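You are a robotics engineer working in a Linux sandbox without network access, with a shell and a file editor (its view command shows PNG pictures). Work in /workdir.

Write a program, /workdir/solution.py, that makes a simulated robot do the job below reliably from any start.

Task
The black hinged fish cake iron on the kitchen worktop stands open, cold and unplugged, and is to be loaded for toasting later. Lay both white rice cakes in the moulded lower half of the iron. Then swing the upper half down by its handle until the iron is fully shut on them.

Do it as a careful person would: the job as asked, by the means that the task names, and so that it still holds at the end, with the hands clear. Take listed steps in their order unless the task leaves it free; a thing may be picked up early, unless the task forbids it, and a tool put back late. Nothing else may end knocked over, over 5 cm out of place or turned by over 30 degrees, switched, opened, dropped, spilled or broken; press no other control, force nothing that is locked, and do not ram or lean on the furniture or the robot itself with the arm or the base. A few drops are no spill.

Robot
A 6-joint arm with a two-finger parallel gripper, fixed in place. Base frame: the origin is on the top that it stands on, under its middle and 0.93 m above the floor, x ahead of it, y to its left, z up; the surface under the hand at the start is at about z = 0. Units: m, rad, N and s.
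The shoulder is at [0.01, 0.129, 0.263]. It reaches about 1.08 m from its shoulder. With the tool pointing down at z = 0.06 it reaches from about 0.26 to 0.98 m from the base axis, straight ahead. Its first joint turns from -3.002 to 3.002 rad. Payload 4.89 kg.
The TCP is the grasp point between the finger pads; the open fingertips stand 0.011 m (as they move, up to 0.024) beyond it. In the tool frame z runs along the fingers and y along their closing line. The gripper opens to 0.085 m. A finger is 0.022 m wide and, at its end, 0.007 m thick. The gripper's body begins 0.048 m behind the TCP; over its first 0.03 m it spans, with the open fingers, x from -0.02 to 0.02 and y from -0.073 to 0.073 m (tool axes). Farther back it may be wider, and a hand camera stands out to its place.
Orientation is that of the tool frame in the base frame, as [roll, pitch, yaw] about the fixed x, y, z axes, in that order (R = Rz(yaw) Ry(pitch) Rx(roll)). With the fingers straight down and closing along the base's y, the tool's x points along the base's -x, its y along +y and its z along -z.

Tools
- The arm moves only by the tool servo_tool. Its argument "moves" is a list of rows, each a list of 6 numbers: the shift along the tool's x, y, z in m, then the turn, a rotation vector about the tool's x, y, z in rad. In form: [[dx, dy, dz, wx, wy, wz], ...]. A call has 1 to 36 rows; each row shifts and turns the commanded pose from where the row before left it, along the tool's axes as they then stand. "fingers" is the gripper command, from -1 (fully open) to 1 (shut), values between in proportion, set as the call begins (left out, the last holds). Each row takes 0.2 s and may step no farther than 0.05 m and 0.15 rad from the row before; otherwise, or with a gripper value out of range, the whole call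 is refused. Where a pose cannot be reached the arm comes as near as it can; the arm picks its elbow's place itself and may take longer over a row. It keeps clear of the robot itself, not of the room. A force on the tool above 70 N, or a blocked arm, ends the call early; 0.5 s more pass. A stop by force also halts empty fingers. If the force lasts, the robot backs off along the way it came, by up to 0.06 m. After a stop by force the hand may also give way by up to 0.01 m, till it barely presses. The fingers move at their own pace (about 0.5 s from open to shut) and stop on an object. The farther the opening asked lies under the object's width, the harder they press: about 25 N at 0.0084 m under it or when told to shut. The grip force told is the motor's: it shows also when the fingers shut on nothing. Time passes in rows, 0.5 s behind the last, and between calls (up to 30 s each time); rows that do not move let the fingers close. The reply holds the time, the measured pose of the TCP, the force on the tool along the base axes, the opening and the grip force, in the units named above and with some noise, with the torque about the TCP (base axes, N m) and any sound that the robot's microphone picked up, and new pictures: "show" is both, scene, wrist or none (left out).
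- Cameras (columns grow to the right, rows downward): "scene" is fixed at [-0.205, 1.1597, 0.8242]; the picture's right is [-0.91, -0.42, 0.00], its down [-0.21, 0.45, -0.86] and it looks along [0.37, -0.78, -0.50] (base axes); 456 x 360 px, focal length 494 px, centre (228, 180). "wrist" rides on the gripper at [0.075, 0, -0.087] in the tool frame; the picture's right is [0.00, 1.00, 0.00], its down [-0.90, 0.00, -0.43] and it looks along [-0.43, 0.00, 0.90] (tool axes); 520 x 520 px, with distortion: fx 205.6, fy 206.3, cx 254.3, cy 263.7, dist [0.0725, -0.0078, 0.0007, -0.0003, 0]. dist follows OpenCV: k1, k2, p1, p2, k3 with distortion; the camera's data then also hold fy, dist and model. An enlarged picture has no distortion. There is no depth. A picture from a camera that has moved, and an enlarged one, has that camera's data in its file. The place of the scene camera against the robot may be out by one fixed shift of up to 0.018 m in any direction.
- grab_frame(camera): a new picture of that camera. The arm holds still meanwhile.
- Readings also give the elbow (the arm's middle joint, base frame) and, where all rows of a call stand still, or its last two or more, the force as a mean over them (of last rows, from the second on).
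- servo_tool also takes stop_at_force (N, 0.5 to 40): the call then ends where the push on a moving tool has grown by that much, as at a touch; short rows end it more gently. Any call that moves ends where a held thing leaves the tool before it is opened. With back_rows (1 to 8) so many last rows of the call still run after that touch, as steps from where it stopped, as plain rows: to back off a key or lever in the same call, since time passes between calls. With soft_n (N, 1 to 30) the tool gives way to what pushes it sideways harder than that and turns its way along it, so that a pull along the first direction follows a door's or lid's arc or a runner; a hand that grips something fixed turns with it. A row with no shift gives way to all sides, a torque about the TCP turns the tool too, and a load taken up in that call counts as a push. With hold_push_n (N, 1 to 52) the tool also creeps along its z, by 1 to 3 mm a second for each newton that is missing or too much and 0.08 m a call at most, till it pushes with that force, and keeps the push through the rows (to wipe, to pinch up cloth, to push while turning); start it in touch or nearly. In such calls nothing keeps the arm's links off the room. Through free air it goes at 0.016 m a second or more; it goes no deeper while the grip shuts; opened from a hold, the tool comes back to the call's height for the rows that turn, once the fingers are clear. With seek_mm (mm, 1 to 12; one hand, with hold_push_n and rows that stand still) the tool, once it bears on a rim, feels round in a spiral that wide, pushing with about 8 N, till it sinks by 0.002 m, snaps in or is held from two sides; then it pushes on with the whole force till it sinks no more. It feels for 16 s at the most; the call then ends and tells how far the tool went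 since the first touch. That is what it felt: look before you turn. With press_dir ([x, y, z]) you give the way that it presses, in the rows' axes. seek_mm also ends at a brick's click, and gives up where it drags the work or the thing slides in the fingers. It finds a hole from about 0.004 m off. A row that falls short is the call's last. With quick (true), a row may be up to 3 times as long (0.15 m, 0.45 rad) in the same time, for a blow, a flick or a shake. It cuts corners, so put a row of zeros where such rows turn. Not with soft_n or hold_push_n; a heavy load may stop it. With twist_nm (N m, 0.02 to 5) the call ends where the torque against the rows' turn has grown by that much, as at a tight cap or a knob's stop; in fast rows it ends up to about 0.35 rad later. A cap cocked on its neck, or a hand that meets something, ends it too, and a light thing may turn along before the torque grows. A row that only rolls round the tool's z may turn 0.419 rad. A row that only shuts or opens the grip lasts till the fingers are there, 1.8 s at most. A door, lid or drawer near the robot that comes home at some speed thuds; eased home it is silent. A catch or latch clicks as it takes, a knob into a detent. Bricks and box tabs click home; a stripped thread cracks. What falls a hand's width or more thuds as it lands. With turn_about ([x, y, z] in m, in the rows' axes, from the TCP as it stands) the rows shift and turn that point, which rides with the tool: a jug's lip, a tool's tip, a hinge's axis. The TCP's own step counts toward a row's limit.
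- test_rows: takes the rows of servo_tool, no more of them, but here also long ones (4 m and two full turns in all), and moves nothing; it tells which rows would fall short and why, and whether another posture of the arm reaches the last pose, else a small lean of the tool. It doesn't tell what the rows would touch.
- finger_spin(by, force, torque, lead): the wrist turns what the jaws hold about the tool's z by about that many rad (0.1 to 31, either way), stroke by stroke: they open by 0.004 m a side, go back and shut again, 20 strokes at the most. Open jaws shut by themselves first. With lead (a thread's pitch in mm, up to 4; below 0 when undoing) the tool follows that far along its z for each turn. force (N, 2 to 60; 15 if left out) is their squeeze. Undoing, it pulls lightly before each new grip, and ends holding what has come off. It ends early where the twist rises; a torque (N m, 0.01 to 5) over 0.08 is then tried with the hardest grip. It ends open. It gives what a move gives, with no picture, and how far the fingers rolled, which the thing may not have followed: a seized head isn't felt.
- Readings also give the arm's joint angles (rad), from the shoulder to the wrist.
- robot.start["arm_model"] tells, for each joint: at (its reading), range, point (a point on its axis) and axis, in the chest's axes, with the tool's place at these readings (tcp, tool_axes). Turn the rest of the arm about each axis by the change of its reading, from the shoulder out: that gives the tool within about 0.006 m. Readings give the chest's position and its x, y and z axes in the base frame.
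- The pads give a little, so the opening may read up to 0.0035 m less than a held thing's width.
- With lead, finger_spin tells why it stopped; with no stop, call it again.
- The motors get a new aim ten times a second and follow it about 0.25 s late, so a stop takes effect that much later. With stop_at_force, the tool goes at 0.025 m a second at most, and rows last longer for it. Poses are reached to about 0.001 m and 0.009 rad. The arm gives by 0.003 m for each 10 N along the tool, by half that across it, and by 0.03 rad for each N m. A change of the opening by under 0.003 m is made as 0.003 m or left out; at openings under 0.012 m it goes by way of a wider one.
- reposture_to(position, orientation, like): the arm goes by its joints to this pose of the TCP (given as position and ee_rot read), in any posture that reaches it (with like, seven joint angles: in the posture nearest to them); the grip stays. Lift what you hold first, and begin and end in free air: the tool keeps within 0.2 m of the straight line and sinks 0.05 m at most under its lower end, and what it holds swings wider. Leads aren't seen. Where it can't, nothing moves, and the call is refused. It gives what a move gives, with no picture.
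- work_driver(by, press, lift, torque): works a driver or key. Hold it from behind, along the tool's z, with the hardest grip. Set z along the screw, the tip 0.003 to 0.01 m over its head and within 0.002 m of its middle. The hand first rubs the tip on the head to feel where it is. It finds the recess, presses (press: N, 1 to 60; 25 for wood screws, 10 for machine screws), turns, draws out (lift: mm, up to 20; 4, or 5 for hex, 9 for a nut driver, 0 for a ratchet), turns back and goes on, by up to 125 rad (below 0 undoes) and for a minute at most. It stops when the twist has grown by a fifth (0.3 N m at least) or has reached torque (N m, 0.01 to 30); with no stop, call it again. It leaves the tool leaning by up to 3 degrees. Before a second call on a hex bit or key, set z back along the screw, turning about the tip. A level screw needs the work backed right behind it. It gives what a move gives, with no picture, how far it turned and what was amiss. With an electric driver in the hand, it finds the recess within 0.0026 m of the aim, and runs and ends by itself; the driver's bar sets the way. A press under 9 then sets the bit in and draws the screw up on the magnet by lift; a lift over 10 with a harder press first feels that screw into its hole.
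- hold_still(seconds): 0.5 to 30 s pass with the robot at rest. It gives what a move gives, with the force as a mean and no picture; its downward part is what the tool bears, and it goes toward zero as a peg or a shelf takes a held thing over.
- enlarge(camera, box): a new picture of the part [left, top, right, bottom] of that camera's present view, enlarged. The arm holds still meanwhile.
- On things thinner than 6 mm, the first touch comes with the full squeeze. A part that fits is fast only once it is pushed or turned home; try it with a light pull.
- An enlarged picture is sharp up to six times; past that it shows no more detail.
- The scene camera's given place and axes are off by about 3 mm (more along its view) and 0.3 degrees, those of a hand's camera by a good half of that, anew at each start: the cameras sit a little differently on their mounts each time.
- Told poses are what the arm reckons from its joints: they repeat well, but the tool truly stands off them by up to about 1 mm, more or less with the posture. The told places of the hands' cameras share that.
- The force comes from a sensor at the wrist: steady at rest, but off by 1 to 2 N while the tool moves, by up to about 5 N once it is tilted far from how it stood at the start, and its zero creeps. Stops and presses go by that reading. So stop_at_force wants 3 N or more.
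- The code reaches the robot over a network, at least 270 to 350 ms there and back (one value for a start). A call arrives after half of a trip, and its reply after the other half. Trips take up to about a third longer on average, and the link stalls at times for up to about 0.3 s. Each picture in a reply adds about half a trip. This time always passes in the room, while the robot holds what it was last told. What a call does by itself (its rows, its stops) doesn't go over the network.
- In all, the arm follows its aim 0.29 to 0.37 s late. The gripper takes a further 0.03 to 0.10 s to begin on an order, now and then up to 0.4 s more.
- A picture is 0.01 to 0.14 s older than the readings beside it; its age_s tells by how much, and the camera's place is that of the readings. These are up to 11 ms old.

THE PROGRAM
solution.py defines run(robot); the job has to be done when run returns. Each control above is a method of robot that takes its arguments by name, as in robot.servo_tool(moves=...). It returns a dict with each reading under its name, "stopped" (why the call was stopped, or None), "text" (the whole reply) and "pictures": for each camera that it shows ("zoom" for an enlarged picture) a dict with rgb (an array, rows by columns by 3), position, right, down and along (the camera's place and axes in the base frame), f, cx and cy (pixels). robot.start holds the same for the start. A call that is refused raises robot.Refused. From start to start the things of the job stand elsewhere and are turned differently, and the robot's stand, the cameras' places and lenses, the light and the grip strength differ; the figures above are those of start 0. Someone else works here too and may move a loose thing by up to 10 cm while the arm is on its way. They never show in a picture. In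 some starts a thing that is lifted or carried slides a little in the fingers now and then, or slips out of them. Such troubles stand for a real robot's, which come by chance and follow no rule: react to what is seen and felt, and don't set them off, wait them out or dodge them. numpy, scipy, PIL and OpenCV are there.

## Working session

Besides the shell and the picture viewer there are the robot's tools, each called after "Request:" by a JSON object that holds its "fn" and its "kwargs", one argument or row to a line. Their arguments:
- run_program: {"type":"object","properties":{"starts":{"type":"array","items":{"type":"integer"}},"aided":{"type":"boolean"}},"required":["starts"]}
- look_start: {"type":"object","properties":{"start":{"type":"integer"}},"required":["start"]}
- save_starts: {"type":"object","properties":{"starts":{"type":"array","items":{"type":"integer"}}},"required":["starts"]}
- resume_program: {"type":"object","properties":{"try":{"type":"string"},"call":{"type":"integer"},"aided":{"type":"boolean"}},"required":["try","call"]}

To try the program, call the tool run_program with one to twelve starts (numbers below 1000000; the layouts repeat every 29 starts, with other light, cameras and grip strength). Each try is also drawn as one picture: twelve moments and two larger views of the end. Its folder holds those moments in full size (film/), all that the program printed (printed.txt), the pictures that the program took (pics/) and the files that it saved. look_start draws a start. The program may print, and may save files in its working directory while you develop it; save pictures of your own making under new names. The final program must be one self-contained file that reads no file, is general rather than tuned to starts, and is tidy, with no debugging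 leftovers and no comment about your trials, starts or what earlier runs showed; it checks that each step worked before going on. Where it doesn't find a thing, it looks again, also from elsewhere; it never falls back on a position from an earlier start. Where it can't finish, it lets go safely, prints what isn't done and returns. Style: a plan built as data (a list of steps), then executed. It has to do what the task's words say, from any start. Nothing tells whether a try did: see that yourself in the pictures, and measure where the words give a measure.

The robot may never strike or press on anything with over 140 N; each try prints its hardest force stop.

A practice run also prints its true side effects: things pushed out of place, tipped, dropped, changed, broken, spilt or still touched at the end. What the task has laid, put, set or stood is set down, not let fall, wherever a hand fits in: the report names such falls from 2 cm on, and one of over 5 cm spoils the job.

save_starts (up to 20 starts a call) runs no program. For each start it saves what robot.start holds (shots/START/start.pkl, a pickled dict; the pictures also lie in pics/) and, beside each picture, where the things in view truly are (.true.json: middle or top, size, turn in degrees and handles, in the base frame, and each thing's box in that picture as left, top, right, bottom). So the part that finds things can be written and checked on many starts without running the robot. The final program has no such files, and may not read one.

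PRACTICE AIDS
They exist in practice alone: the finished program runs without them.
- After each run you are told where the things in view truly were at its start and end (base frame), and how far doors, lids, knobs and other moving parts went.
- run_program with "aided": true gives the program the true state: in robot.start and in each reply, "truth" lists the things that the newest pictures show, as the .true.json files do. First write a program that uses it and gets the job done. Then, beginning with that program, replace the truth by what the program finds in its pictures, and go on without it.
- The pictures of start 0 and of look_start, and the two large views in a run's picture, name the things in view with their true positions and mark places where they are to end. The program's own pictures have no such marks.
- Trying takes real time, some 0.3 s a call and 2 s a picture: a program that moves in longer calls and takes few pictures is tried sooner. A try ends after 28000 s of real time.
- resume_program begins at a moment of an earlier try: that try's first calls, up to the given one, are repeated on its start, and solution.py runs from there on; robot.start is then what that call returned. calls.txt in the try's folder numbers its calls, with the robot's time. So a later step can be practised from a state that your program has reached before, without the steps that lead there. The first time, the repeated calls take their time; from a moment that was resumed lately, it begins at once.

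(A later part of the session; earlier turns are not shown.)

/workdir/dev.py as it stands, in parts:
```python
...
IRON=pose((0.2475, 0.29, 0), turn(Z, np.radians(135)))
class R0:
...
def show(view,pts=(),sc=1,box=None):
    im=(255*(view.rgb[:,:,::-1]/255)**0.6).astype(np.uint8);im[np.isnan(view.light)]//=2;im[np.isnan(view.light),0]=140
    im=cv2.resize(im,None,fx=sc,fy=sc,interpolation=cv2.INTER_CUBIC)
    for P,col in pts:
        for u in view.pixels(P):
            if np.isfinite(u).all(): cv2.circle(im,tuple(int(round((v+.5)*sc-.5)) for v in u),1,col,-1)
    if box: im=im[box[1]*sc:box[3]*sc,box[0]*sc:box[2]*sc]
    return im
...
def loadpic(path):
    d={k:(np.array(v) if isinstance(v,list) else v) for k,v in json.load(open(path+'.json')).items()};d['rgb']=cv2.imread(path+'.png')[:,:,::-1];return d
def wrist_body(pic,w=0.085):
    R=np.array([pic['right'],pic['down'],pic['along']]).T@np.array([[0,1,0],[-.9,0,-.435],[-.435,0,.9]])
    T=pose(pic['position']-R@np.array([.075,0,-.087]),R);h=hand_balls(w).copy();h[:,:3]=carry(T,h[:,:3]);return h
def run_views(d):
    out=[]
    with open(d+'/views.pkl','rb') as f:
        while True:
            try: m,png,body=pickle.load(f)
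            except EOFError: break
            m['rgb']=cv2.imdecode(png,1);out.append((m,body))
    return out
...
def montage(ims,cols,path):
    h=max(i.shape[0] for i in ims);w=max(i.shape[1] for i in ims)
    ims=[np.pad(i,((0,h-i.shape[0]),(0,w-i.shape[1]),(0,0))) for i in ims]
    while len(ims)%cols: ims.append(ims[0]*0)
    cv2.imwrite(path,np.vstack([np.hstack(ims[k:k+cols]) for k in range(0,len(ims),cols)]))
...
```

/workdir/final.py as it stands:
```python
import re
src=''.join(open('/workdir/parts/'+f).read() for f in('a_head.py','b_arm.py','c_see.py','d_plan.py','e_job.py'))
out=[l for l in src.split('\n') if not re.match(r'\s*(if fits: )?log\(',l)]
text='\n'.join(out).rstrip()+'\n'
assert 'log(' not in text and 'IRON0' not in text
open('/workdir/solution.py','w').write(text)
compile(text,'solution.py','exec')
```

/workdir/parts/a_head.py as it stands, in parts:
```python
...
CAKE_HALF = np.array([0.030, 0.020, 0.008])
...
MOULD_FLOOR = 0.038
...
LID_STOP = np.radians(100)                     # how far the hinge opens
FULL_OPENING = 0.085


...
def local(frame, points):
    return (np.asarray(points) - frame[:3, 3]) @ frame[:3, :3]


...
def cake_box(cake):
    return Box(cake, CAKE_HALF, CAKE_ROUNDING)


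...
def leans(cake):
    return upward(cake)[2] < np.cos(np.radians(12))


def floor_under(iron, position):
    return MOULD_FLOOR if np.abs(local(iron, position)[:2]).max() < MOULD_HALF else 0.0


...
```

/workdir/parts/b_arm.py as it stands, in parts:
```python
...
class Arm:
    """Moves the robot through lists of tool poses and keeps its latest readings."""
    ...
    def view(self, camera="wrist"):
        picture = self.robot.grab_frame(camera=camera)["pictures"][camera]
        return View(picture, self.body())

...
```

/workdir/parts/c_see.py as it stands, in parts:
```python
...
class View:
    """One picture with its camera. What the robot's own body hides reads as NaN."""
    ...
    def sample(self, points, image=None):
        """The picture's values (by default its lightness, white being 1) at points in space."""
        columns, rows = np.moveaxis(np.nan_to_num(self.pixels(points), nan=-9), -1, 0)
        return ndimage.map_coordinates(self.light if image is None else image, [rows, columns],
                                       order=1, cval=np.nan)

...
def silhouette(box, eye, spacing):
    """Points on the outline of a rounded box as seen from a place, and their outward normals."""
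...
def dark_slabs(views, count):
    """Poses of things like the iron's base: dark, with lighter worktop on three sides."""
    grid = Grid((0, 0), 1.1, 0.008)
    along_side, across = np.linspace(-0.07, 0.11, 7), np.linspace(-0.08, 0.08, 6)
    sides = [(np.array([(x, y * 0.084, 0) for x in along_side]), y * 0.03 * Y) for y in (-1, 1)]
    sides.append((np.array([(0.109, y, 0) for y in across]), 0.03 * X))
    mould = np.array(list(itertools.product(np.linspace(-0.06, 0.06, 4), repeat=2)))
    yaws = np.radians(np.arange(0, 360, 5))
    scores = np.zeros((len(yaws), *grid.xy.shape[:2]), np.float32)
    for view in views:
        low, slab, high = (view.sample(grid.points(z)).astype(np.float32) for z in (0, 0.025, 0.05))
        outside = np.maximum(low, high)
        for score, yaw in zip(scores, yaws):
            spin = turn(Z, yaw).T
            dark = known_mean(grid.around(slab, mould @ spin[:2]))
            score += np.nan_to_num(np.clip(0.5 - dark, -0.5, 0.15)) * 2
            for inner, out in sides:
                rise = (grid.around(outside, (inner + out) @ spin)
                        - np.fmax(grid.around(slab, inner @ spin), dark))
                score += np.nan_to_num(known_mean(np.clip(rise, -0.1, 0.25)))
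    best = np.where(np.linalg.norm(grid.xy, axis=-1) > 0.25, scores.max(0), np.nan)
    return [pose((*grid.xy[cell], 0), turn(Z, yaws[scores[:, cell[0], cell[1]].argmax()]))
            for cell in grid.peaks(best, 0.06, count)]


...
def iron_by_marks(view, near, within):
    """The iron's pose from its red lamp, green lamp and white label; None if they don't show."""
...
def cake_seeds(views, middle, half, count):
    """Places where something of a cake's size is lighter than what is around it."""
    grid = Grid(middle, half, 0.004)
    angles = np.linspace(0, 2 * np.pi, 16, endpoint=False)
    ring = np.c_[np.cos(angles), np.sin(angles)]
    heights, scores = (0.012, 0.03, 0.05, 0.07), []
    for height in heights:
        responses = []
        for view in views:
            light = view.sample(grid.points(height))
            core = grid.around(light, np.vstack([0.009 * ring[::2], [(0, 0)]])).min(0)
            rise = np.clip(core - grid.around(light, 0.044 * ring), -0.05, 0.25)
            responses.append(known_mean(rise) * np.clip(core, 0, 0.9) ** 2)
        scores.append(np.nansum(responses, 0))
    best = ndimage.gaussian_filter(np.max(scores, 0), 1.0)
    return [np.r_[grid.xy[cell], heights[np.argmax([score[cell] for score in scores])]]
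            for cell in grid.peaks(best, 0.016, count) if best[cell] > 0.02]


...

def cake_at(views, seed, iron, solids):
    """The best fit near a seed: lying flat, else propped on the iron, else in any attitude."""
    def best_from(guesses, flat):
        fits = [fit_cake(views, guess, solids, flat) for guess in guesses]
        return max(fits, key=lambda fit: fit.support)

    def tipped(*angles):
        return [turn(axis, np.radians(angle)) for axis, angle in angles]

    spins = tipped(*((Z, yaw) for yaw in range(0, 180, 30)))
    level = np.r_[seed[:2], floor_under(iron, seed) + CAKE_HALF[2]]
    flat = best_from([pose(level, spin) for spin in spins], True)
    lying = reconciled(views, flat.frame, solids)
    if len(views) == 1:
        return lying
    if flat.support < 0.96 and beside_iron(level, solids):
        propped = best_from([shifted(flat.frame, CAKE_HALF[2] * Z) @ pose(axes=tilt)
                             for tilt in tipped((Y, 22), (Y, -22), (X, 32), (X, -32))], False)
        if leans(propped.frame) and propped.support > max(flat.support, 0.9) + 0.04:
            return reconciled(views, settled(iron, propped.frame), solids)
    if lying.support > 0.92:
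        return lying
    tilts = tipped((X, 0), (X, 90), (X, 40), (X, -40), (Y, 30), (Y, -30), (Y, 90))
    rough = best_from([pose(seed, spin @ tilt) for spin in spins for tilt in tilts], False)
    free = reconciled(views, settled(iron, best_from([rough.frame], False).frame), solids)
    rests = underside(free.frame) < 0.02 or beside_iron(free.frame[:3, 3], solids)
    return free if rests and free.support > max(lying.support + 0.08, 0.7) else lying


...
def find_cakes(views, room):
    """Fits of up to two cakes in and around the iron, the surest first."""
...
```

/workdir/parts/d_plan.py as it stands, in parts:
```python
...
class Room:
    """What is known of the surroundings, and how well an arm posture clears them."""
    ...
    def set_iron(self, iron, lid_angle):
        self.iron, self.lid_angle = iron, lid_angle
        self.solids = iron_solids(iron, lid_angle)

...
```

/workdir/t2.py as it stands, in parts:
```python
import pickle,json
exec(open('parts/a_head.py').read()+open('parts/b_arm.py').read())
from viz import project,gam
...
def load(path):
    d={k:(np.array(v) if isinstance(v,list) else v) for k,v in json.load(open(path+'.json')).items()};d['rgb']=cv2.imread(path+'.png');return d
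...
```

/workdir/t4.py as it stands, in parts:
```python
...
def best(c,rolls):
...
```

```bash
cd /workdir && cat dev.py; cat t23.py; cat t26.py; cat parts/z_dev.py
```

```text
import pickle,json,time,glob,os,sys,warnings
exec(''.join(open('/workdir/parts/'+f).read() for f in('a_head.py','b_arm.py','c_see.py','d_plan.py')))
np.set_printoptions(precision=4,suppress=True,linewidth=200)
VERB=[False]
def log(*a):
    if VERB[0]: print(*a)
IRON=pose((0.2475, 0.29, 0), turn(Z, np.radians(135)))
class R0:
    def __init__(s,i): s.start=pickle.load(open(f'/workdir/shots/{i}/start.pkl','rb'))
def start_views(i):
    a=Arm(R0(i));return [View(a.reading['pictures'][c],a.body()) for c in('wrist','scene')]
def err(T,ref=IRON):
    d=np.linalg.inv(ref)@T;return np.r_[d[:2,3]*1000,np.degrees(np.arctan2(d[1,0],d[0,0]))].round(1)
def true_cakes(i):
    T={str(t['centre']):t for c in('scene','wrist') for t in json.load(open(f'/workdir/shots/{i}/pics/000_{c}.true.json'))['things'] if t['name']=='rice cake'}
    return [pose(t['centre'],turn(Z,np.radians(t['yaw']))) for t in T.values()]
def show(view,pts=(),sc=1,box=None):
    im=(255*(view.rgb[:,:,::-1]/255)**0.6).astype(np.uint8);im[np.isnan(view.light)]//=2;im[np.isnan(view.light),0]=140
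    im=cv2.resize(im,None,fx=sc,fy=sc,interpolation=cv2.INTER_CUBIC)
    for P,col in pts:
        for u in view.pixels(P):
            if np.isfinite(u).all(): cv2.circle(im,tuple(int(round((v+.5)*sc-.5)) for v in u),1,col,-1)
    if box: im=im[box[1]*sc:box[3]*sc,box[0]*sc:box[2]*sc]
    return im
IRON0=IRON
def loadpic(path):
    d={k:(np.array(v) if isinstance(v,list) else v) for k,v in json.load(open(path+'.json')).items()};d['rgb']=cv2.imread(path+'.png')[:,:,::-1];return d
def wrist_body(pic,w=0.085):
    R=np.array([pic['right'],pic['down'],pic['along']]).T@np.array([[0,1,0],[-.9,0,-.435],[-.435,0,.9]])
    T=pose(pic['position']-R@np.array([.075,0,-.087]),R);h=hand_balls(w).copy();h[:,:3]=carry(T,h[:,:3]);return h
def run_views(d):
    out=[]
    with open(d+'/views.pkl','rb') as f:
        while True:
            try: m,png,body=pickle.load(f)
            except EOFError: break
            m['rgb']=cv2.imdecode(png,1);out.append((m,body))
    return out
def V(d,i): return View(*run_views(d)[i])
def montage(ims,cols,path):
    h=max(i.shape[0] for i in ims);w=max(i.shape[1] for i in ims)
    ims=[np.pad(i,((0,h-i.shape[0]),(0,w-i.shape[1]),(0,0))) for i in ims]
    while len(ims)%cols: ims.append(ims[0]*0)
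    cv2.imwrite(path,np.vstack([np.hstack(ims[k:k+cols]) for k in range(0,len(ims),cols)]))
def raw(m,box=None,sc=1):
    im=(255*(m['rgb'][:,:,::-1]/255)**0.7).astype(np.uint8)
    if box: im=im[box[1]:box[3],box[0]:box[2]]
    return cv2.resize(im,None,fx=sc,fy=sc,interpolation=cv2.INTER_CUBIC)
def iron_error(T): return err(T)
def dataset(pattern):
    """(run, index, meta, body, truth cakes, kind, iron as measured)"""
    import re,ast
    out=[]
    for d in sorted(glob.glob(pattern)):
        if not os.path.exists(d+'/views.pkl'): continue
        vs=run_views(d);L=open(d+'/log.txt').read().split('\n');iron=None
        for i,l in enumerate(L):
            if l.startswith('VIEW'):
                k=int(l.split()[1]);j=i+1;truth=None
                if L[j].startswith('  truth'): truth=ast.literal_eval(L[j][8:]);j+=1
                kind=L[j].split(' (')[0].split(' [')[0].split(' base')[0]
                for m in L[j:j+8]:
                    if m.startswith('VIEW'): break
                    if m.startswith('iron ['):
                        e=np.array(m[6:-1].split(),float);iron=IRON@pose((e[0]/1e3,e[1]/1e3,0),turn(Z,np.radians(e[2])));kind='A'
                out.append(dict(run=d,k=k,meta=vs[k][0],body=vs[k][1],truth=truth,kind=kind,iron=iron))
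    return out
from t8 import *
class FA:
    def __init__(s,K,tool): s.kinematics=K;s.aim=tool;s.joints=K.inverse(tool,seed)
    def can_follow(s,p): return True
def play2(K,cakes):
    room=Room(K);room.set_iron(IRON,np.radians(100));room.clutter=C();room.set_cakes(cakes);out=[]
    for k in range(6):
        loose=[c for c in room.cakes if not is_laid(IRON,c)]
        if not loose: break
        t=next_move(room,seed,loose)
        if t is None: out.append('NONE');break
        if isinstance(t,Push):
            room.set_cakes([c for c in room.cakes if c is not t.cake]+[shifted(t.cake,unit(t.stroke)*(np.linalg.norm(t.stroke)-PUSH_GAP))]);continue
        a=FA(K,shifted(t.grip.tool,LIFT*Z))
        r=plan_route(a,room,shifted(t.placing.tool,t.placing.bed.approach*Z),t.grip.size*(1-SQUEEZE),without=t.cake,load=t.grip.load)
        if r is None: out.append('NOROUTE '+desc(room,t))
        else:
            cs=[p@t.grip.load for p in [a.aim]+r];P=local(IRON,np.array(cs)[:,:3,3]);u=np.array([underside(c) for c in cs])
            d=unit((P[-1]-P[0])[:2]);dev=np.abs((P-P[0])[:,:2]@np.array([d[1],-d[0]])).max()
            tilt=max(np.degrees(np.arccos(min(1,abs(c[2,2])))) for c in cs)
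            out.append(f"{'LW'[int(t.grip.size<.05)]} c{t.cost:.1f} u{u.min()*1000:.0f}/{u.max()*1000:.0f} n{len(r)} hi{(P[:,2]>0.058).sum()} t{tilt:.0f}")
        room.set_cakes([c for c in room.cakes if c is not t.cake]+[t.placing.bed.cake])
    return ' | '.join(out)
for i in map(int,sys.argv[1:]) if sys.argv[1:] else range(29):
    print(i,play2(Arm(R0(i)).kinematics,true_cakes(i)),flush=True)
from dev import *
exec(open('parts/z_dev.py').read().split('def xyy')[1].join(['def xyy','']))
arm=Arm(R0(0));K=arm.kinematics
seed=K.inverse(next(viewpoints(IRON,carry(IRON,(0.05,0,0)),0.21)),arm.joints)
def leaning(x,y,yaw,ax):
    R=turn(Z,np.radians(yaw))@turn(Y,np.radians(-21)) if ax==0 else turn(Z,np.radians(yaw))@turn(Y,np.radians(-33))@turn(Z,np.pi/2)
    c=IRON@pose((x,y,0.056),R);return settled(IRON,shifted(c,(0.038-underside(c))*Z))
for name,c,o in [('front-left',leaning(.0435,-.042,-75,0),(-.034,0)),('front-left',leaning(.0435,-.042,-90,0),None),('rear-left',leaning(-.02,-.046,-90,0),(.034,0)),('rear-left',leaning(-.045,-.046,-90,0),(.034,0)),
    ('rear-left',leaning(-.045,-.046,-90,0),None),('front',leaning(.055,-.02,0,1),(-.034,0)),('front',leaning(.055,-.035,0,1),None),('left W',leaning(.03,-.055,-90,1),None),('left W',leaning(-.03,-.055,-90,1),(.034,0)),('rear',leaning(-.055,-.01,180,1),None),('right',leaning(.04,.045,90,0),(-.034,0))]:
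    room=Room(K);room.set_iron(IRON,LID_STOP)
    cakes=[c]+([IRON@pose((*o,0.046),turn(Z,np.pi/2))] if o else [])
    room.footing+=list(carry(IRON,[(0.11,-0.2,0),(-0.03,-0.19,0)])[:,:2])
    room.set_cakes(cakes);t0=time.time()
    m=next_move(room,seed,[c]);p=best_push(room,seed,c,HARDEST)
    print(name,is_laid(IRON,c),m and move_words(room,seed,m),'|',p and move_words(room,seed,p),round(time.time()-t0,1))


def log(*items):
    text = " ".join(str(i) for i in items)
    text = " | ".join(l for l in text.split("\n") if not l.startswith(("chest", "elbow", "joints allow", "ee_rot")))
    with open("log.txt", "a") as f:
        f.write(text.replace("np.float64", "") + "\n")


IRON0 = pose((0.2475, 0.29, 0), turn(Z, np.radians(135)))


def iron_error(T):
    d = np.linalg.inv(IRON0) @ T
    return np.r_[d[:2, 3] * 1000, np.degrees(np.arctan2(d[1, 0], d[0, 0]))].round(1)


def cake_words(iron, c):
    return f"base {c[:3, 3].round(4)} yaw {np.degrees(np.arctan2(c[1, 0], c[0, 0])):.0f} tilt {np.degrees(np.arccos(min(1, abs(c[2, 2])))):.0f} iron {local(iron, c[:3, 3])[:2].round(4)}"


_view_init, _count = View.__init__, [0]


def _dumping_init(self, picture, body):
    import pickle
    _view_init(self, picture, body)
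    meta = {k: v for k, v in picture.items() if k != "rgb"}
    png = cv2.imencode(".png", np.ascontiguousarray(picture["rgb"]))[1]
    with open("views.pkl", "ab") as f:
        pickle.dump((meta, png, body), f)
    log("VIEW", _count[0])
    _count[0] += 1


View.__init__ = _dumping_init


def _view(self, camera="wrist"):
    reply = self.robot.grab_frame(camera=camera)
    truth = reply.get("truth") or []
    things = truth.get("things", truth) if isinstance(truth, dict) else truth
    try:
        words = [(t["centre"], t.get("yaw"), t.get("tilt")) for t in things if t["name"] == "rice cake"]
    except Exception:
        words = str(truth)[:600]
    view = View(reply["pictures"][camera], self.body())
    log("  truth", words)
    return view


Arm.view = _view


def xyy(c):
    l = np.linalg.inv(IRON0) @ c
    return f"({l[0,3]:.3f},{l[1,3]:.3f},{l[2,3]:.3f},{(np.degrees(np.arctan2(l[1,0],l[0,0]))+90)%180-90:.0f})"


def move_words(room, seed, t):
    c = t.cake
    if isinstance(t, Push):
        return f"{xyy(c)} PUSH lean{np.degrees(lean_of(t.tool)):.0f} m{room.margin_at(t.tool, seed, PUSH_OPENING):.1f} >{xyy(shifted(c, t.stroke))} c{t.cost:.1f}"
    g, P = t.grip, t.placing.tool
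    m = min(room.margin_at(shifted(g.tool, u * Z), seed, g.size + GRIP_ROOM, without=c) for u in (0, .03, .06))
    m2 = min(room.margin_at(shifted(P, u * Z), seed, g.size + RELEASE_ROOM, without=c, load=g.load) for u in (0, OVER_RIM))
    d = turn_vector((g.tool @ g.load)[:3, :3] @ c[:3, :3].T)
    ex = (f" roll{np.degrees(np.hypot(*d[:2])):.0f}" if np.hypot(*d[:2]) > 0.01 else "") + (f" off{g.load[0,3]*1000:.0f}" if abs(g.load[0, 3]) > 0.008 else "")
    tl = np.degrees(np.arccos(min(1, abs((P @ g.load)[2, 2]))))
    return f"{xyy(c)} {'LW'[int(g.size<0.05)]}{np.degrees(lean_of(g.tool)):.0f}{ex} m{m:.1f}/{m2:.1f} >{xyy(t.placing.bed.cake)}{f' tilt{tl:.0f}' if tl>1 else ''} c{t.cost:.1f}"
```

```bash
cd /workdir && cat > t27.py <<'EOF'
from dev import *
def WV(run,n):
    p=loadpic(f'runs/{run}/pics/{n:03d}_wrist');return View(p,wrist_body(p))
def words(iron,f): return (local(iron,f.frame[:3,3]).round(3).tolist(),round(float(f.support),2),round(float(f.seen),2))
if __name__=='__main__':
    K=Arm(R0(0)).kinematics
    run='028_start120'
    for seq in ([8,43,47],[61,95],[107,141],[153,186,190]):
        vs=[WV(run,n) for n in seq]
        room=Room(K);iron=iron_by_marks(vs[0],IRON[:3,3],0.12);room.set_iron(iron,LID_STOP)
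        print(seq,'seeds',[local(iron,s).round(3).tolist() for s in cake_seeds(vs[:1],iron[:3,3],0.42,7)])
        print('  one',[words(iron,f) for f in find_cakes(vs[:1],room)])
        for k in range(2,len(vs)+1): print('  pair',[words(iron,f) for f in find_cakes(vs[k-2:k],room)])
    ims=[]
    for n in (8,61):
        v=WV(run,n);room=Room(K);iron=iron_by_marks(v,IRON[:3,3],0.12);room.set_iron(iron,LID_STOP)
        ims.append(show(v,[(silhouette(cake_box(f.frame),v.eye,0.005)[0],(0,0,255)) for f in find_cakes([v],room)],sc=2))
    montage(ims,2,'/tmp/ph.png')
EOF
python t27.py
```

```text
[8, 43, 47] seeds [[0.014, -0.167, 0.03], [0.095, -0.244, 0.05], [-0.071, -0.274, 0.05], [-0.1, -0.314, 0.012], [-0.088, -0.297, 0.03], [0.038, 0.303, 0.012], [0.054, 0.246, 0.07]]
  one [([0.006, -0.178, 0.008], 1.0, 1.0), ([0.032, 0.308, 0.008], 0.63, 0.78)]
  pair [([0.006, -0.178, 0.008], 1.0, 1.0), ([0.027, 0.305, 0.008], 0.57, 0.68)]
  pair [([0.006, -0.179, 0.008], 1.0, 1.0), ([0.087, -0.277, 0.008], 1.0, 1.0)]
[61, 95] seeds [[0.056, -0.147, 0.012], [0.096, -0.243, 0.05], [-0.088, -0.297, 0.03], [-0.074, -0.271, 0.05], [-0.1, -0.314, 0.012], [0.035, 0.305, 0.012], [-0.154, -0.39, 0.012]]
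  one [([0.054, -0.15, 0.008], 1.0, 1.0), ([0.029, 0.305, 0.008], 0.64, 0.78)]
  pair [([0.054, -0.15, 0.008], 1.0, 1.0), ([0.035, 0.303, 0.016], 0.8, 0.78)]
[107, 141] seeds [[0.056, -0.147, 0.012], [0.095, -0.244, 0.05], [-0.1, -0.314, 0.012], [-0.074, -0.271, 0.05], [-0.089, -0.297, 0.03], [0.035, 0.3, 0.012], [-0.151, -0.393, 0.012]]
  one [([0.054, -0.15, 0.008], 1.0, 1.0), ([0.029, 0.305, 0.008], 0.61, 0.75)]
  pair [([0.054, -0.15, 0.008], 1.0, 1.0), ([0.032, 0.31, 0.008], 0.67, 0.82)]
[153, 186, 190] seeds [[0.056, -0.147, 0.012], [0.095, -0.244, 0.05], [-0.1, -0.314, 0.012], [-0.089, -0.297, 0.03], [-0.074, -0.277, 0.05], [0.035, 0.305, 0.012], [0.054, 0.246, 0.07]]
  one [([0.053, -0.15, 0.008], 1.0, 1.0), ([0.033, 0.31, 0.008], 0.65, 0.75)]
  pair [([0.054, -0.15, 0.008], 1.0, 1.0), ([0.032, 0.31, 0.008], 0.65, 0.8)]
  pair [([0.053, -0.151, 0.008], 1.0, 1.0), ([0.087, -0.277, 0.008], 1.0, 1.0)]
```

View /tmp/ph.png

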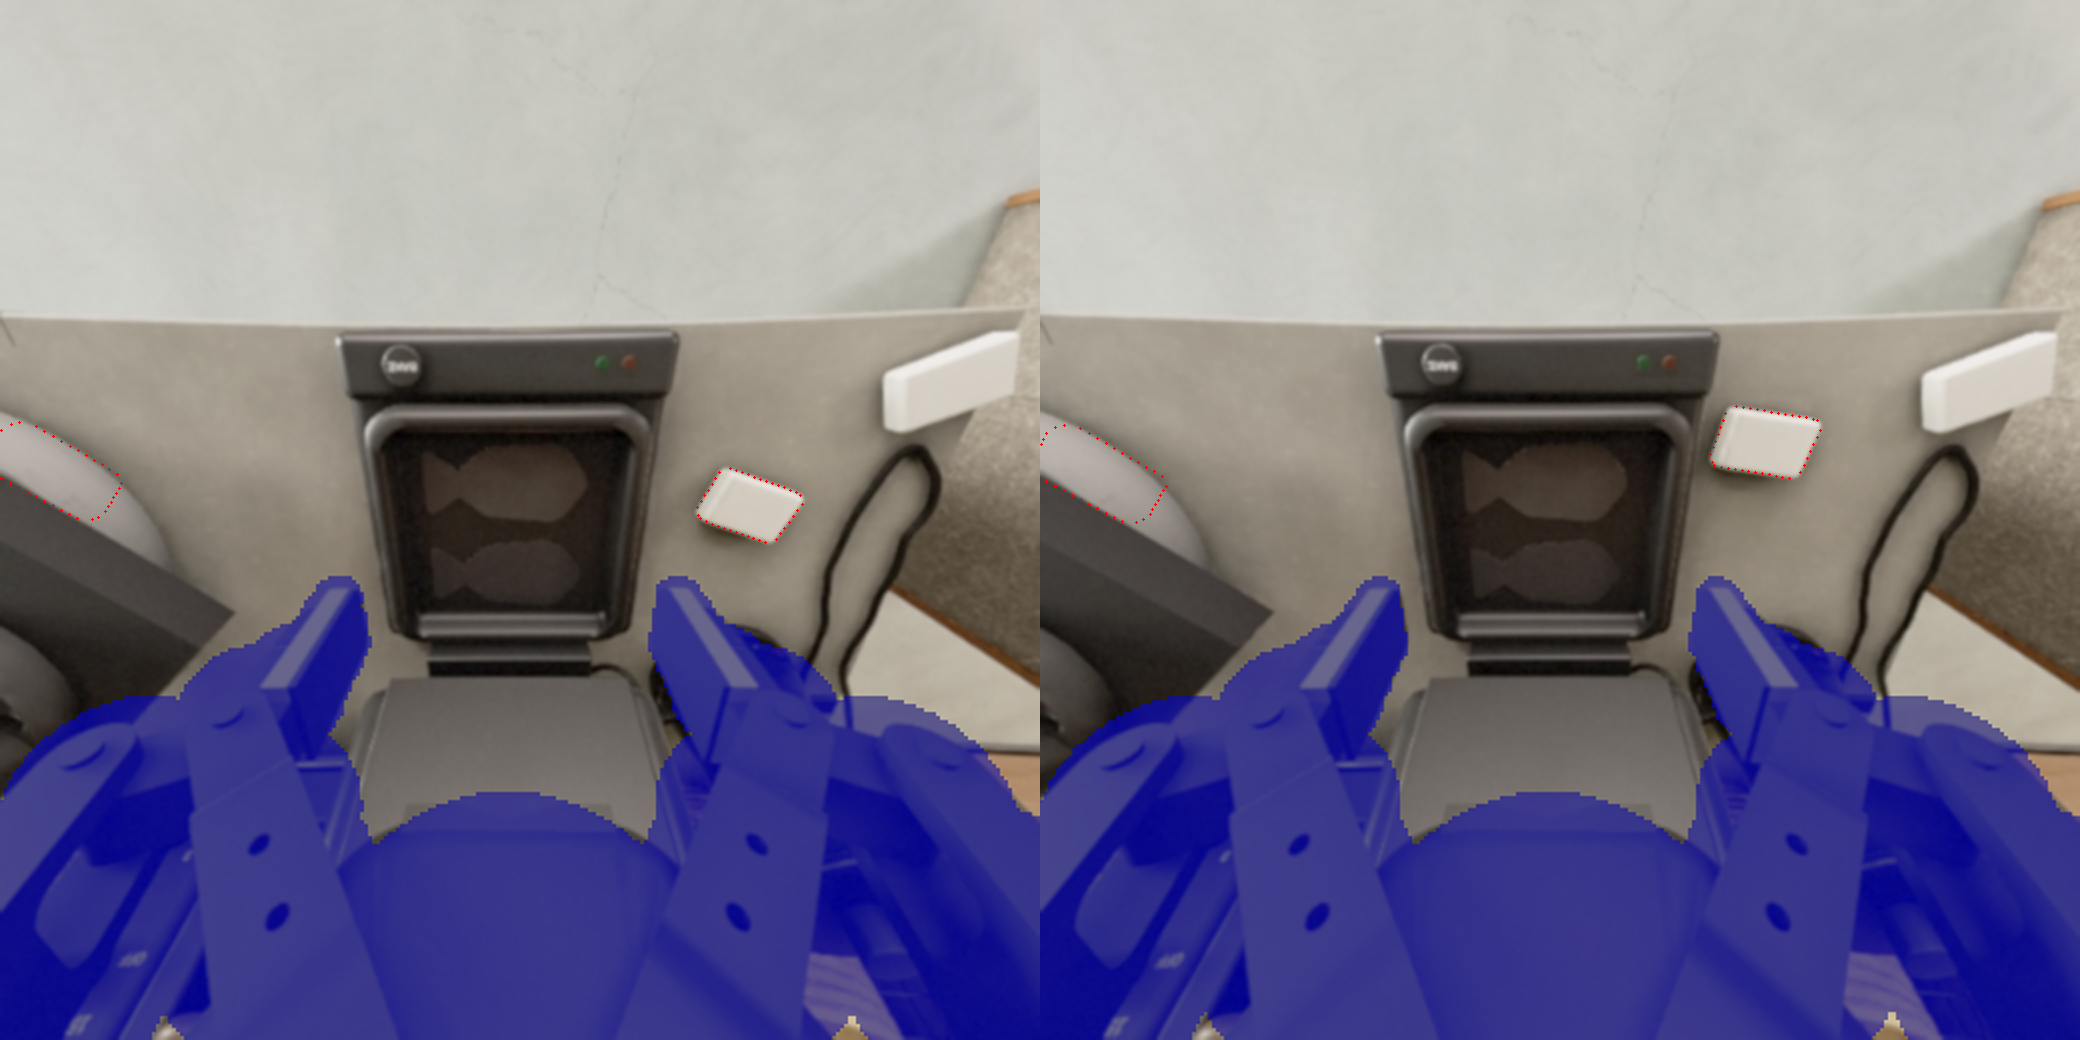

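```bash
cd /workdir && cp solution.py /tmp/solution_v1.py && cp -r parts /tmp/parts_v1 && python - <<'EOF'
import re
p='parts/c_see.py';s=open(p).read()
old="""    best = ndimage.gaussian_filter(np.max(scores, 0), 1.0)
"""
new="""    best = ndimage.gaussian_filter(np.max(scores, 0), 1.0)
    best[np.linalg.norm(grid.xy, axis=-1) < OWN_FOOT] = 0
"""
assert s.count(old)==1;s=s.replace(old,new)
old="np.linalg.norm(grid.xy, axis=-1) > 0.25, scores.max(0)"
assert s.count(old)==1;s=s.replace(old,"np.linalg.norm(grid.xy, axis=-1) > OWN_FOOT + 0.05, scores.max(0)")
old='''def cake_at(views, seed, iron, solids):
'''
new='''def lying_place(views, seed, iron):
    """Where a flat cake at a seed lies: under it, or on the sight line if one view alone has it."""
    eyes = [view.eye for view in views if np.isfinite(view.sample(seed[None])).all()]
    up = (eyes[0] - seed) / (eyes[0] - seed)[2] if len(eyes) == 1 else Z
    in_mould, outside = (seed + (floor + CAKE_HALF[2] - seed[2]) * up for floor in (MOULD_FLOOR, 0))
    return in_mould if floor_under(iron, in_mould) else outside


def cake_at(views, seed, iron, solids):
'''
assert s.count(old)==1;s=s.replace(old,new)
old="    level = np.r_[seed[:2], floor_under(iron, seed) + CAKE_HALF[2]]\n"
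assert s.count(old)==1;s=s.replace(old,"    level = lying_place(views, seed, iron)\n")
open(p,'w').write(s)
p='parts/a_head.py';s=open(p).read()
old="FULL_OPENING = 0.085\n"
assert s.count(old)==1;s=s.replace(old,old+"OWN_FOOT = 0.20                                # this near the origin, the robot sees only itself\n")
open(p,'w').write(s)
EOF
python t27.py; nproc
cat > t28.py <<'EOF'
import sys
from multiprocessing import Pool
from dev import *
from t27 import WV,words
OLD={}
exec(''.join(open('/tmp/parts_v1/'+f).read() for f in('a_head.py','b_arm.py','c_see.py','d_plan.py')),OLD)
OLD['log']=log
K=Arm(R0(0)).kinematics
def job(run):
    ns=sorted(int(os.path.basename(p)[:3]) for p in glob.glob(f'runs/{run}/pics/*_wrist.png'))
    out=[]
    for i,n in enumerate(ns[:-2]):
        m=json.load(open(f'runs/{run}/pics/{n:03d}_wrist.json'))
        if np.linalg.norm(np.array(m['position'])-(0.1596,0.3806,0.2962))>0.008: continue
        vs=[WV(run,n),WV(run,ns[i+1])]
        iron=iron_by_marks(vs[0],IRON[:3,3],0.12)
        if iron is None: out.append((run,n,'noiron'));continue
        room=Room(K);room.set_iron(iron,LID_STOP)
        r=[[ [words(iron,f) for f in fc(v,room)] for fc in (OLD['find_cakes'],find_cakes)] for v in (vs[:1],vs)]
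        out.append((run,n,r))
    return out
if __name__=='__main__':
    runs=[os.path.basename(d) for pat in sys.argv[1:] for d in sorted(glob.glob('runs/'+pat))]
    with Pool(os.cpu_count()) as P: res=sum(P.map(job,runs,1),[])
    pickle.dump(res,open('/tmp/reg.pkl','wb'))
    def same(a,b): return len(a)==len(b) and all(any(np.abs(np.array(x[0])-y[0]).max()<0.003 for y in b) for x in a)
    n=0;cnt=Counter()
    for run,k,r in res:
        if r=='noiron': print(run,k,r);continue
        n+=1
        for name,(o,w) in zip(('one','pair'),r):
            if not same(o,w): print(run,k,name,'OLD',o,'NEW',w)
        good=[x for x in r[1][1] if x[1]>0.68]
        cnt['pair2']+=len(good)==2
        cnt['old_pair2']+=len([x for x in r[1][0] if x[1]>0.68])==2
        if len(good)==2:
            for name,one in zip(('old1','new1'),r[0]):
                cnt[name+' hit']+=sum(any(np.abs(np.array(x[0])-y[0]).max()<0.01 for y in one) for x in good)
                cnt[name+' false']+=sum(not any(np.abs(np.array(x[0])-y[0]).max()<0.02 for y in good) for x in one)
    print(n,cnt)
EOF
export OMP_NUM_THREADS=1 OPENBLAS_NUM_THREADS=1; time python t28.py '026_*' '027_*' '028_*' 2>&1 | cut -c1-260
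```

```text
[8, 43, 47] seeds [[0.014, -0.167, 0.03], [0.095, -0.244, 0.05], [-0.071, -0.274, 0.05], [-0.1, -0.314, 0.012], [-0.088, -0.297, 0.03], [-0.154, -0.39, 0.012], [0.145, 0.2, 0.07]]
  one [([0.006, -0.178, 0.008], 1.0, 1.0), ([0.088, -0.277, 0.008], 1.0, 1.0)]
  pair [([0.006, -0.178, 0.008], 1.0, 1.0), ([0.088, -0.277, 0.008], 1.0, 1.0)]
  pair [([0.006, -0.179, 0.008], 1.0, 1.0), ([0.087, -0.277, 0.008], 1.0, 1.0)]
[61, 95] seeds [[0.056, -0.147, 0.012], [0.096, -0.243, 0.05], [-0.088, -0.297, 0.03], [-0.074, -0.271, 0.05], [-0.1, -0.314, 0.012], [-0.154, -0.39, 0.012], [-0.128, -0.359, 0.03]]
  one [([0.054, -0.15, 0.008], 1.0, 1.0), ([0.088, -0.277, 0.008], 1.0, 1.0)]
  pair [([0.054, -0.15, 0.008], 1.0, 1.0), ([0.088, -0.277, 0.008], 1.0, 1.0)]
[107, 141] seeds [[0.056, -0.147, 0.012], [0.095, -0.244, 0.05], [-0.1, -0.314, 0.012], [-0.074, -0.271, 0.05], [-0.089, -0.297, 0.03], [-0.151, -0.393, 0.012], [0.145, 0.195, 0.07]]
  one [([0.054, -0.15, 0.008], 1.0, 1.0), ([0.088, -0.277, 0.008], 1.0, 1.0)]
  pair [([0.054, -0.15, 0.008], 1.0, 1.0), ([0.088, -0.277, 0.008], 1.0, 1.0)]
[153, 186, 190] seeds [[0.056, -0.147, 0.012], [0.095, -0.244, 0.05], [-0.1, -0.314, 0.012], [-0.089, -0.297, 0.03], [-0.074, -0.277, 0.05], [-0.151, -0.393, 0.012], [0.145, 0.2, 0.07]]
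  one [([0.053, -0.15, 0.008], 1.0, 1.0), ([0.088, -0.277, 0.008], 1.0, 1.0)]
  pair [([0.054, -0.15, 0.008], 1.0, 1.0), ([0.088, -0.277, 0.008], 1.0, 1.0)]
  pair [([0.053, -0.151, 0.008], 1.0, 1.0), ([0.087, -0.277, 0.008], 1.0, 1.0)]
2
027_start113 25 one OLD [([0.098, -0.172, 0.008], 1.0, 1.0)] NEW [([-0.044, -0.146, 0.008], 1.0, 0.72), ([0.098, -0.172, 0.008], 1.0, 1.0)]
028_start120 8 one OLD [([0.006, -0.178, 0.008], 1.0, 1.0), ([0.032, 0.308, 0.008], 0.63, 0.78)] NEW [([0.006, -0.178, 0.008], 1.0, 1.0), ([0.088, -0.277, 0.008], 1.0, 1.0)]
028_start120 8 pair OLD [([0.006, -0.178, 0.008], 1.0, 1.0), ([0.027, 0.305, 0.008], 0.57, 0.68)] NEW [([0.006, -0.178, 0.008], 1.0, 1.0), ([0.088, -0.277, 0.008], 1.0, 1.0)]
028_start120 61 one OLD [([0.054, -0.15, 0.008], 1.0, 1.0), ([0.029, 0.305, 0.008], 0.64, 0.78)] NEW [([0.054, -0.15, 0.008], 1.0, 1.0), ([0.088, -0.277, 0.008], 1.0, 1.0)]
028_start120 61 pair OLD [([0.054, -0.15, 0.008], 1.0, 1.0), ([0.035, 0.303, 0.016], 0.8, 0.78)] NEW [([0.054, -0.15, 0.008], 1.0, 1.0), ([0.088, -0.277, 0.008], 1.0, 1.0)]
028_start120 107 one OLD [([0.054, -0.15, 0.008], 1.0, 1.0), ([0.029, 0.305, 0.008], 0.61, 0.75)] NEW [([0.054, -0.15, 0.008], 1.0, 1.0), ([0.088, -0.277, 0.008], 1.0, 1.0)]
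028_start120 107 pair OLD [([0.054, -0.15, 0.008], 1.0, 1.0), ([0.032, 0.31, 0.008], 0.67, 0.82)] NEW [([0.054, -0.15, 0.008], 1.0, 1.0), ([0.088, -0.277, 0.008], 1.0, 1.0)]
028_start120 153 one OLD [([0.053, -0.15, 0.008], 1.0, 1.0), ([0.033, 0.31, 0.008], 0.65, 0.75)] NEW [([0.053, -0.15, 0.008], 1.0, 1.0), ([0.088, -0.277, 0.008], 1.0, 1.0)]
028_start120 153 pair OLD [([0.054, -0.15, 0.008], 1.0, 1.0), ([0.032, 0.31, 0.008], 0.65, 0.8)] NEW [([0.054, -0.15, 0.008], 1.0, 1.0), ([0.088, -0.277, 0.008], 1.0, 1.0)]
028_start124 8 one OLD [([-0.009, -0.156, 0.008], 0.88, 1.0)] NEW [([0.092, -0.272, 0.008], 1.0, 1.0), ([-0.009, -0.156, 0.008], 0.9, 1.0)]
121 Counter({'new1 hit': 242, 'old1 hit': 236, 'pair2': 121, 'old_pair2': 118, 'old1 false': 4, 'new1 false': 0})
real	2m51.643s
user	5m26.865s
sys	0m6.595s
```

```bash
cd /workdir && export OMP_NUM_THREADS=1 OPENBLAS_NUM_THREADS=1; ls runs | cut -c1-3 | uniq -c | tail -12; time python t28.py '021_*' '022_*' '023_*' '024_*' '025_*' 2>&1 | cut -c1-260; python final.py; python unused.py; awk 'length>100' solution.py; diff /tmp/solution_v1.py solution.py; md5sum solution.py
```

```text
      3 017
      1 018
      8 019
     10 020
      9 021
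      6 022
      1 023
      6 024
      3 025
     10 026
     10 027
      9 028
multiprocessing.pool.RemoteTraceback: 
"""
Traceback (most recent call last):
  File "/workdir/t28.py", line 13, in job
    m=json.load(open(f'runs/{run}/pics/{n:03d}_wrist.json'))
                ~~~~^^^^^^^^^^^^^^^^^^^^^^^^^^^^^^^^^^^^^^^
FileNotFoundError: [Errno 2] No such file or directory: 'runs/022_start55/pics/101_wrist.json'
"""

The above exception was the direct cause of the following exception:

Traceback (most recent call last):
  File "/workdir/t28.py", line 24, in <module>
    with Pool(os.cpu_count()) as P: res=sum(P.map(job,runs,1),[])
                                            ~~~~~^^^^^^^^^^^^
FileNotFoundError: [Errno 2] No such file or directory: 'runs/022_start55/pics/101_wrist.json'
local dark_slabs {'score'}
def run
undefined set()
41a42
> OWN_FOOT = 0.20                                # this near the origin, the robot sees only itself
510c511
<     best = np.where(np.linalg.norm(grid.xy, axis=-1) > 0.25, scores.max(0), np.nan)
---
>     best = np.where(np.linalg.norm(grid.xy, axis=-1) > OWN_FOOT + 0.05, scores.max(0), np.nan)
574a576
>     best[np.linalg.norm(grid.xy, axis=-1) < OWN_FOOT] = 0
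635a638,645
> def lying_place(views, seed, iron):
>     """Where a flat cake at a seed lies: under it, or on the sight line if one view alone has it."""
>     eyes = [view.eye for view in views if np.isfinite(view.sample(seed[None])).all()]
>     up = (eyes[0] - seed) / (eyes[0] - seed)[2] if len(eyes) == 1 else Z
>     in_mould, outside = (seed + (floor + CAKE_HALF[2] - seed[2]) * up for floor in (MOULD_FLOOR, 0))
>     return in_mould if floor_under(iron, in_mould) else outside
> 
> 
646c656
<     level = np.r_[seed[:2], floor_under(iron, seed) + CAKE_HALF[2]]
---
>     level = lying_place(views, seed, iron)
20783c6a679cc7837be05ebf3704223f  solution.py
real	3m3.736s
user	5m38.553s
sys	0m7.133s
```

```bash
cd /workdir && export OMP_NUM_THREADS=1 OPENBLAS_NUM_THREADS=1; cat > t29.py <<'EOF'
from t28 import *
def job2(d):
    if not os.path.exists(d+'/views.pkl'): return []
    vs=run_views(d);out=[]
    for i,(m,b) in enumerate(vs[:-1]):
        if m['rgb'].shape[0]!=520 or 'dist' not in m or np.linalg.norm(np.array(m['position'])-(0.1596,0.3806,0.2962))>0.008: continue
        if 'dist' not in vs[i+1][0] or vs[i+1][0]['position'][2]<0.25: continue
        v=[View(*vs[i]),View(*vs[i+1])]
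        iron=iron_by_marks(v[0],IRON[:3,3],0.12)
        if iron is None: continue
        room=Room(K);room.set_iron(iron,LID_STOP)
        out.append((d,i,[[words(iron,f)+(bool(leans(f.frame)),) for f in fc(v,room)] for fc in (OLD['find_cakes'],find_cakes)]))
    return out
if __name__=='__main__':
    runs=[d for pat in sys.argv[1:] for d in sorted(glob.glob('runs/'+pat))]
    with Pool(2) as P: res=sum(P.map(job2,runs,1),[])
    def same(a,b): return len(a)==len(b) and all(any(np.abs(np.array(x[0])-y[0]).max()<0.003 and x[3]==y[3] for y in b) for x in a)
    for d,i,(o,w) in res:
        if not same(o,w): print(d,i,'OLD',o,'NEW',w)
    print(len(res),'surveys;',sum(any(x[3] for x in w) for _,_,(o,w) in res),'with a leaning cake')
EOF
time python t29.py '022_*' '023_*' '024_*' '025_*' 2>&1 | cut -c1-280
```

```text
94 surveys; 18 with a leaning cake
real	2m39.827s
user	4m45.319s
sys	0m5.009s
```

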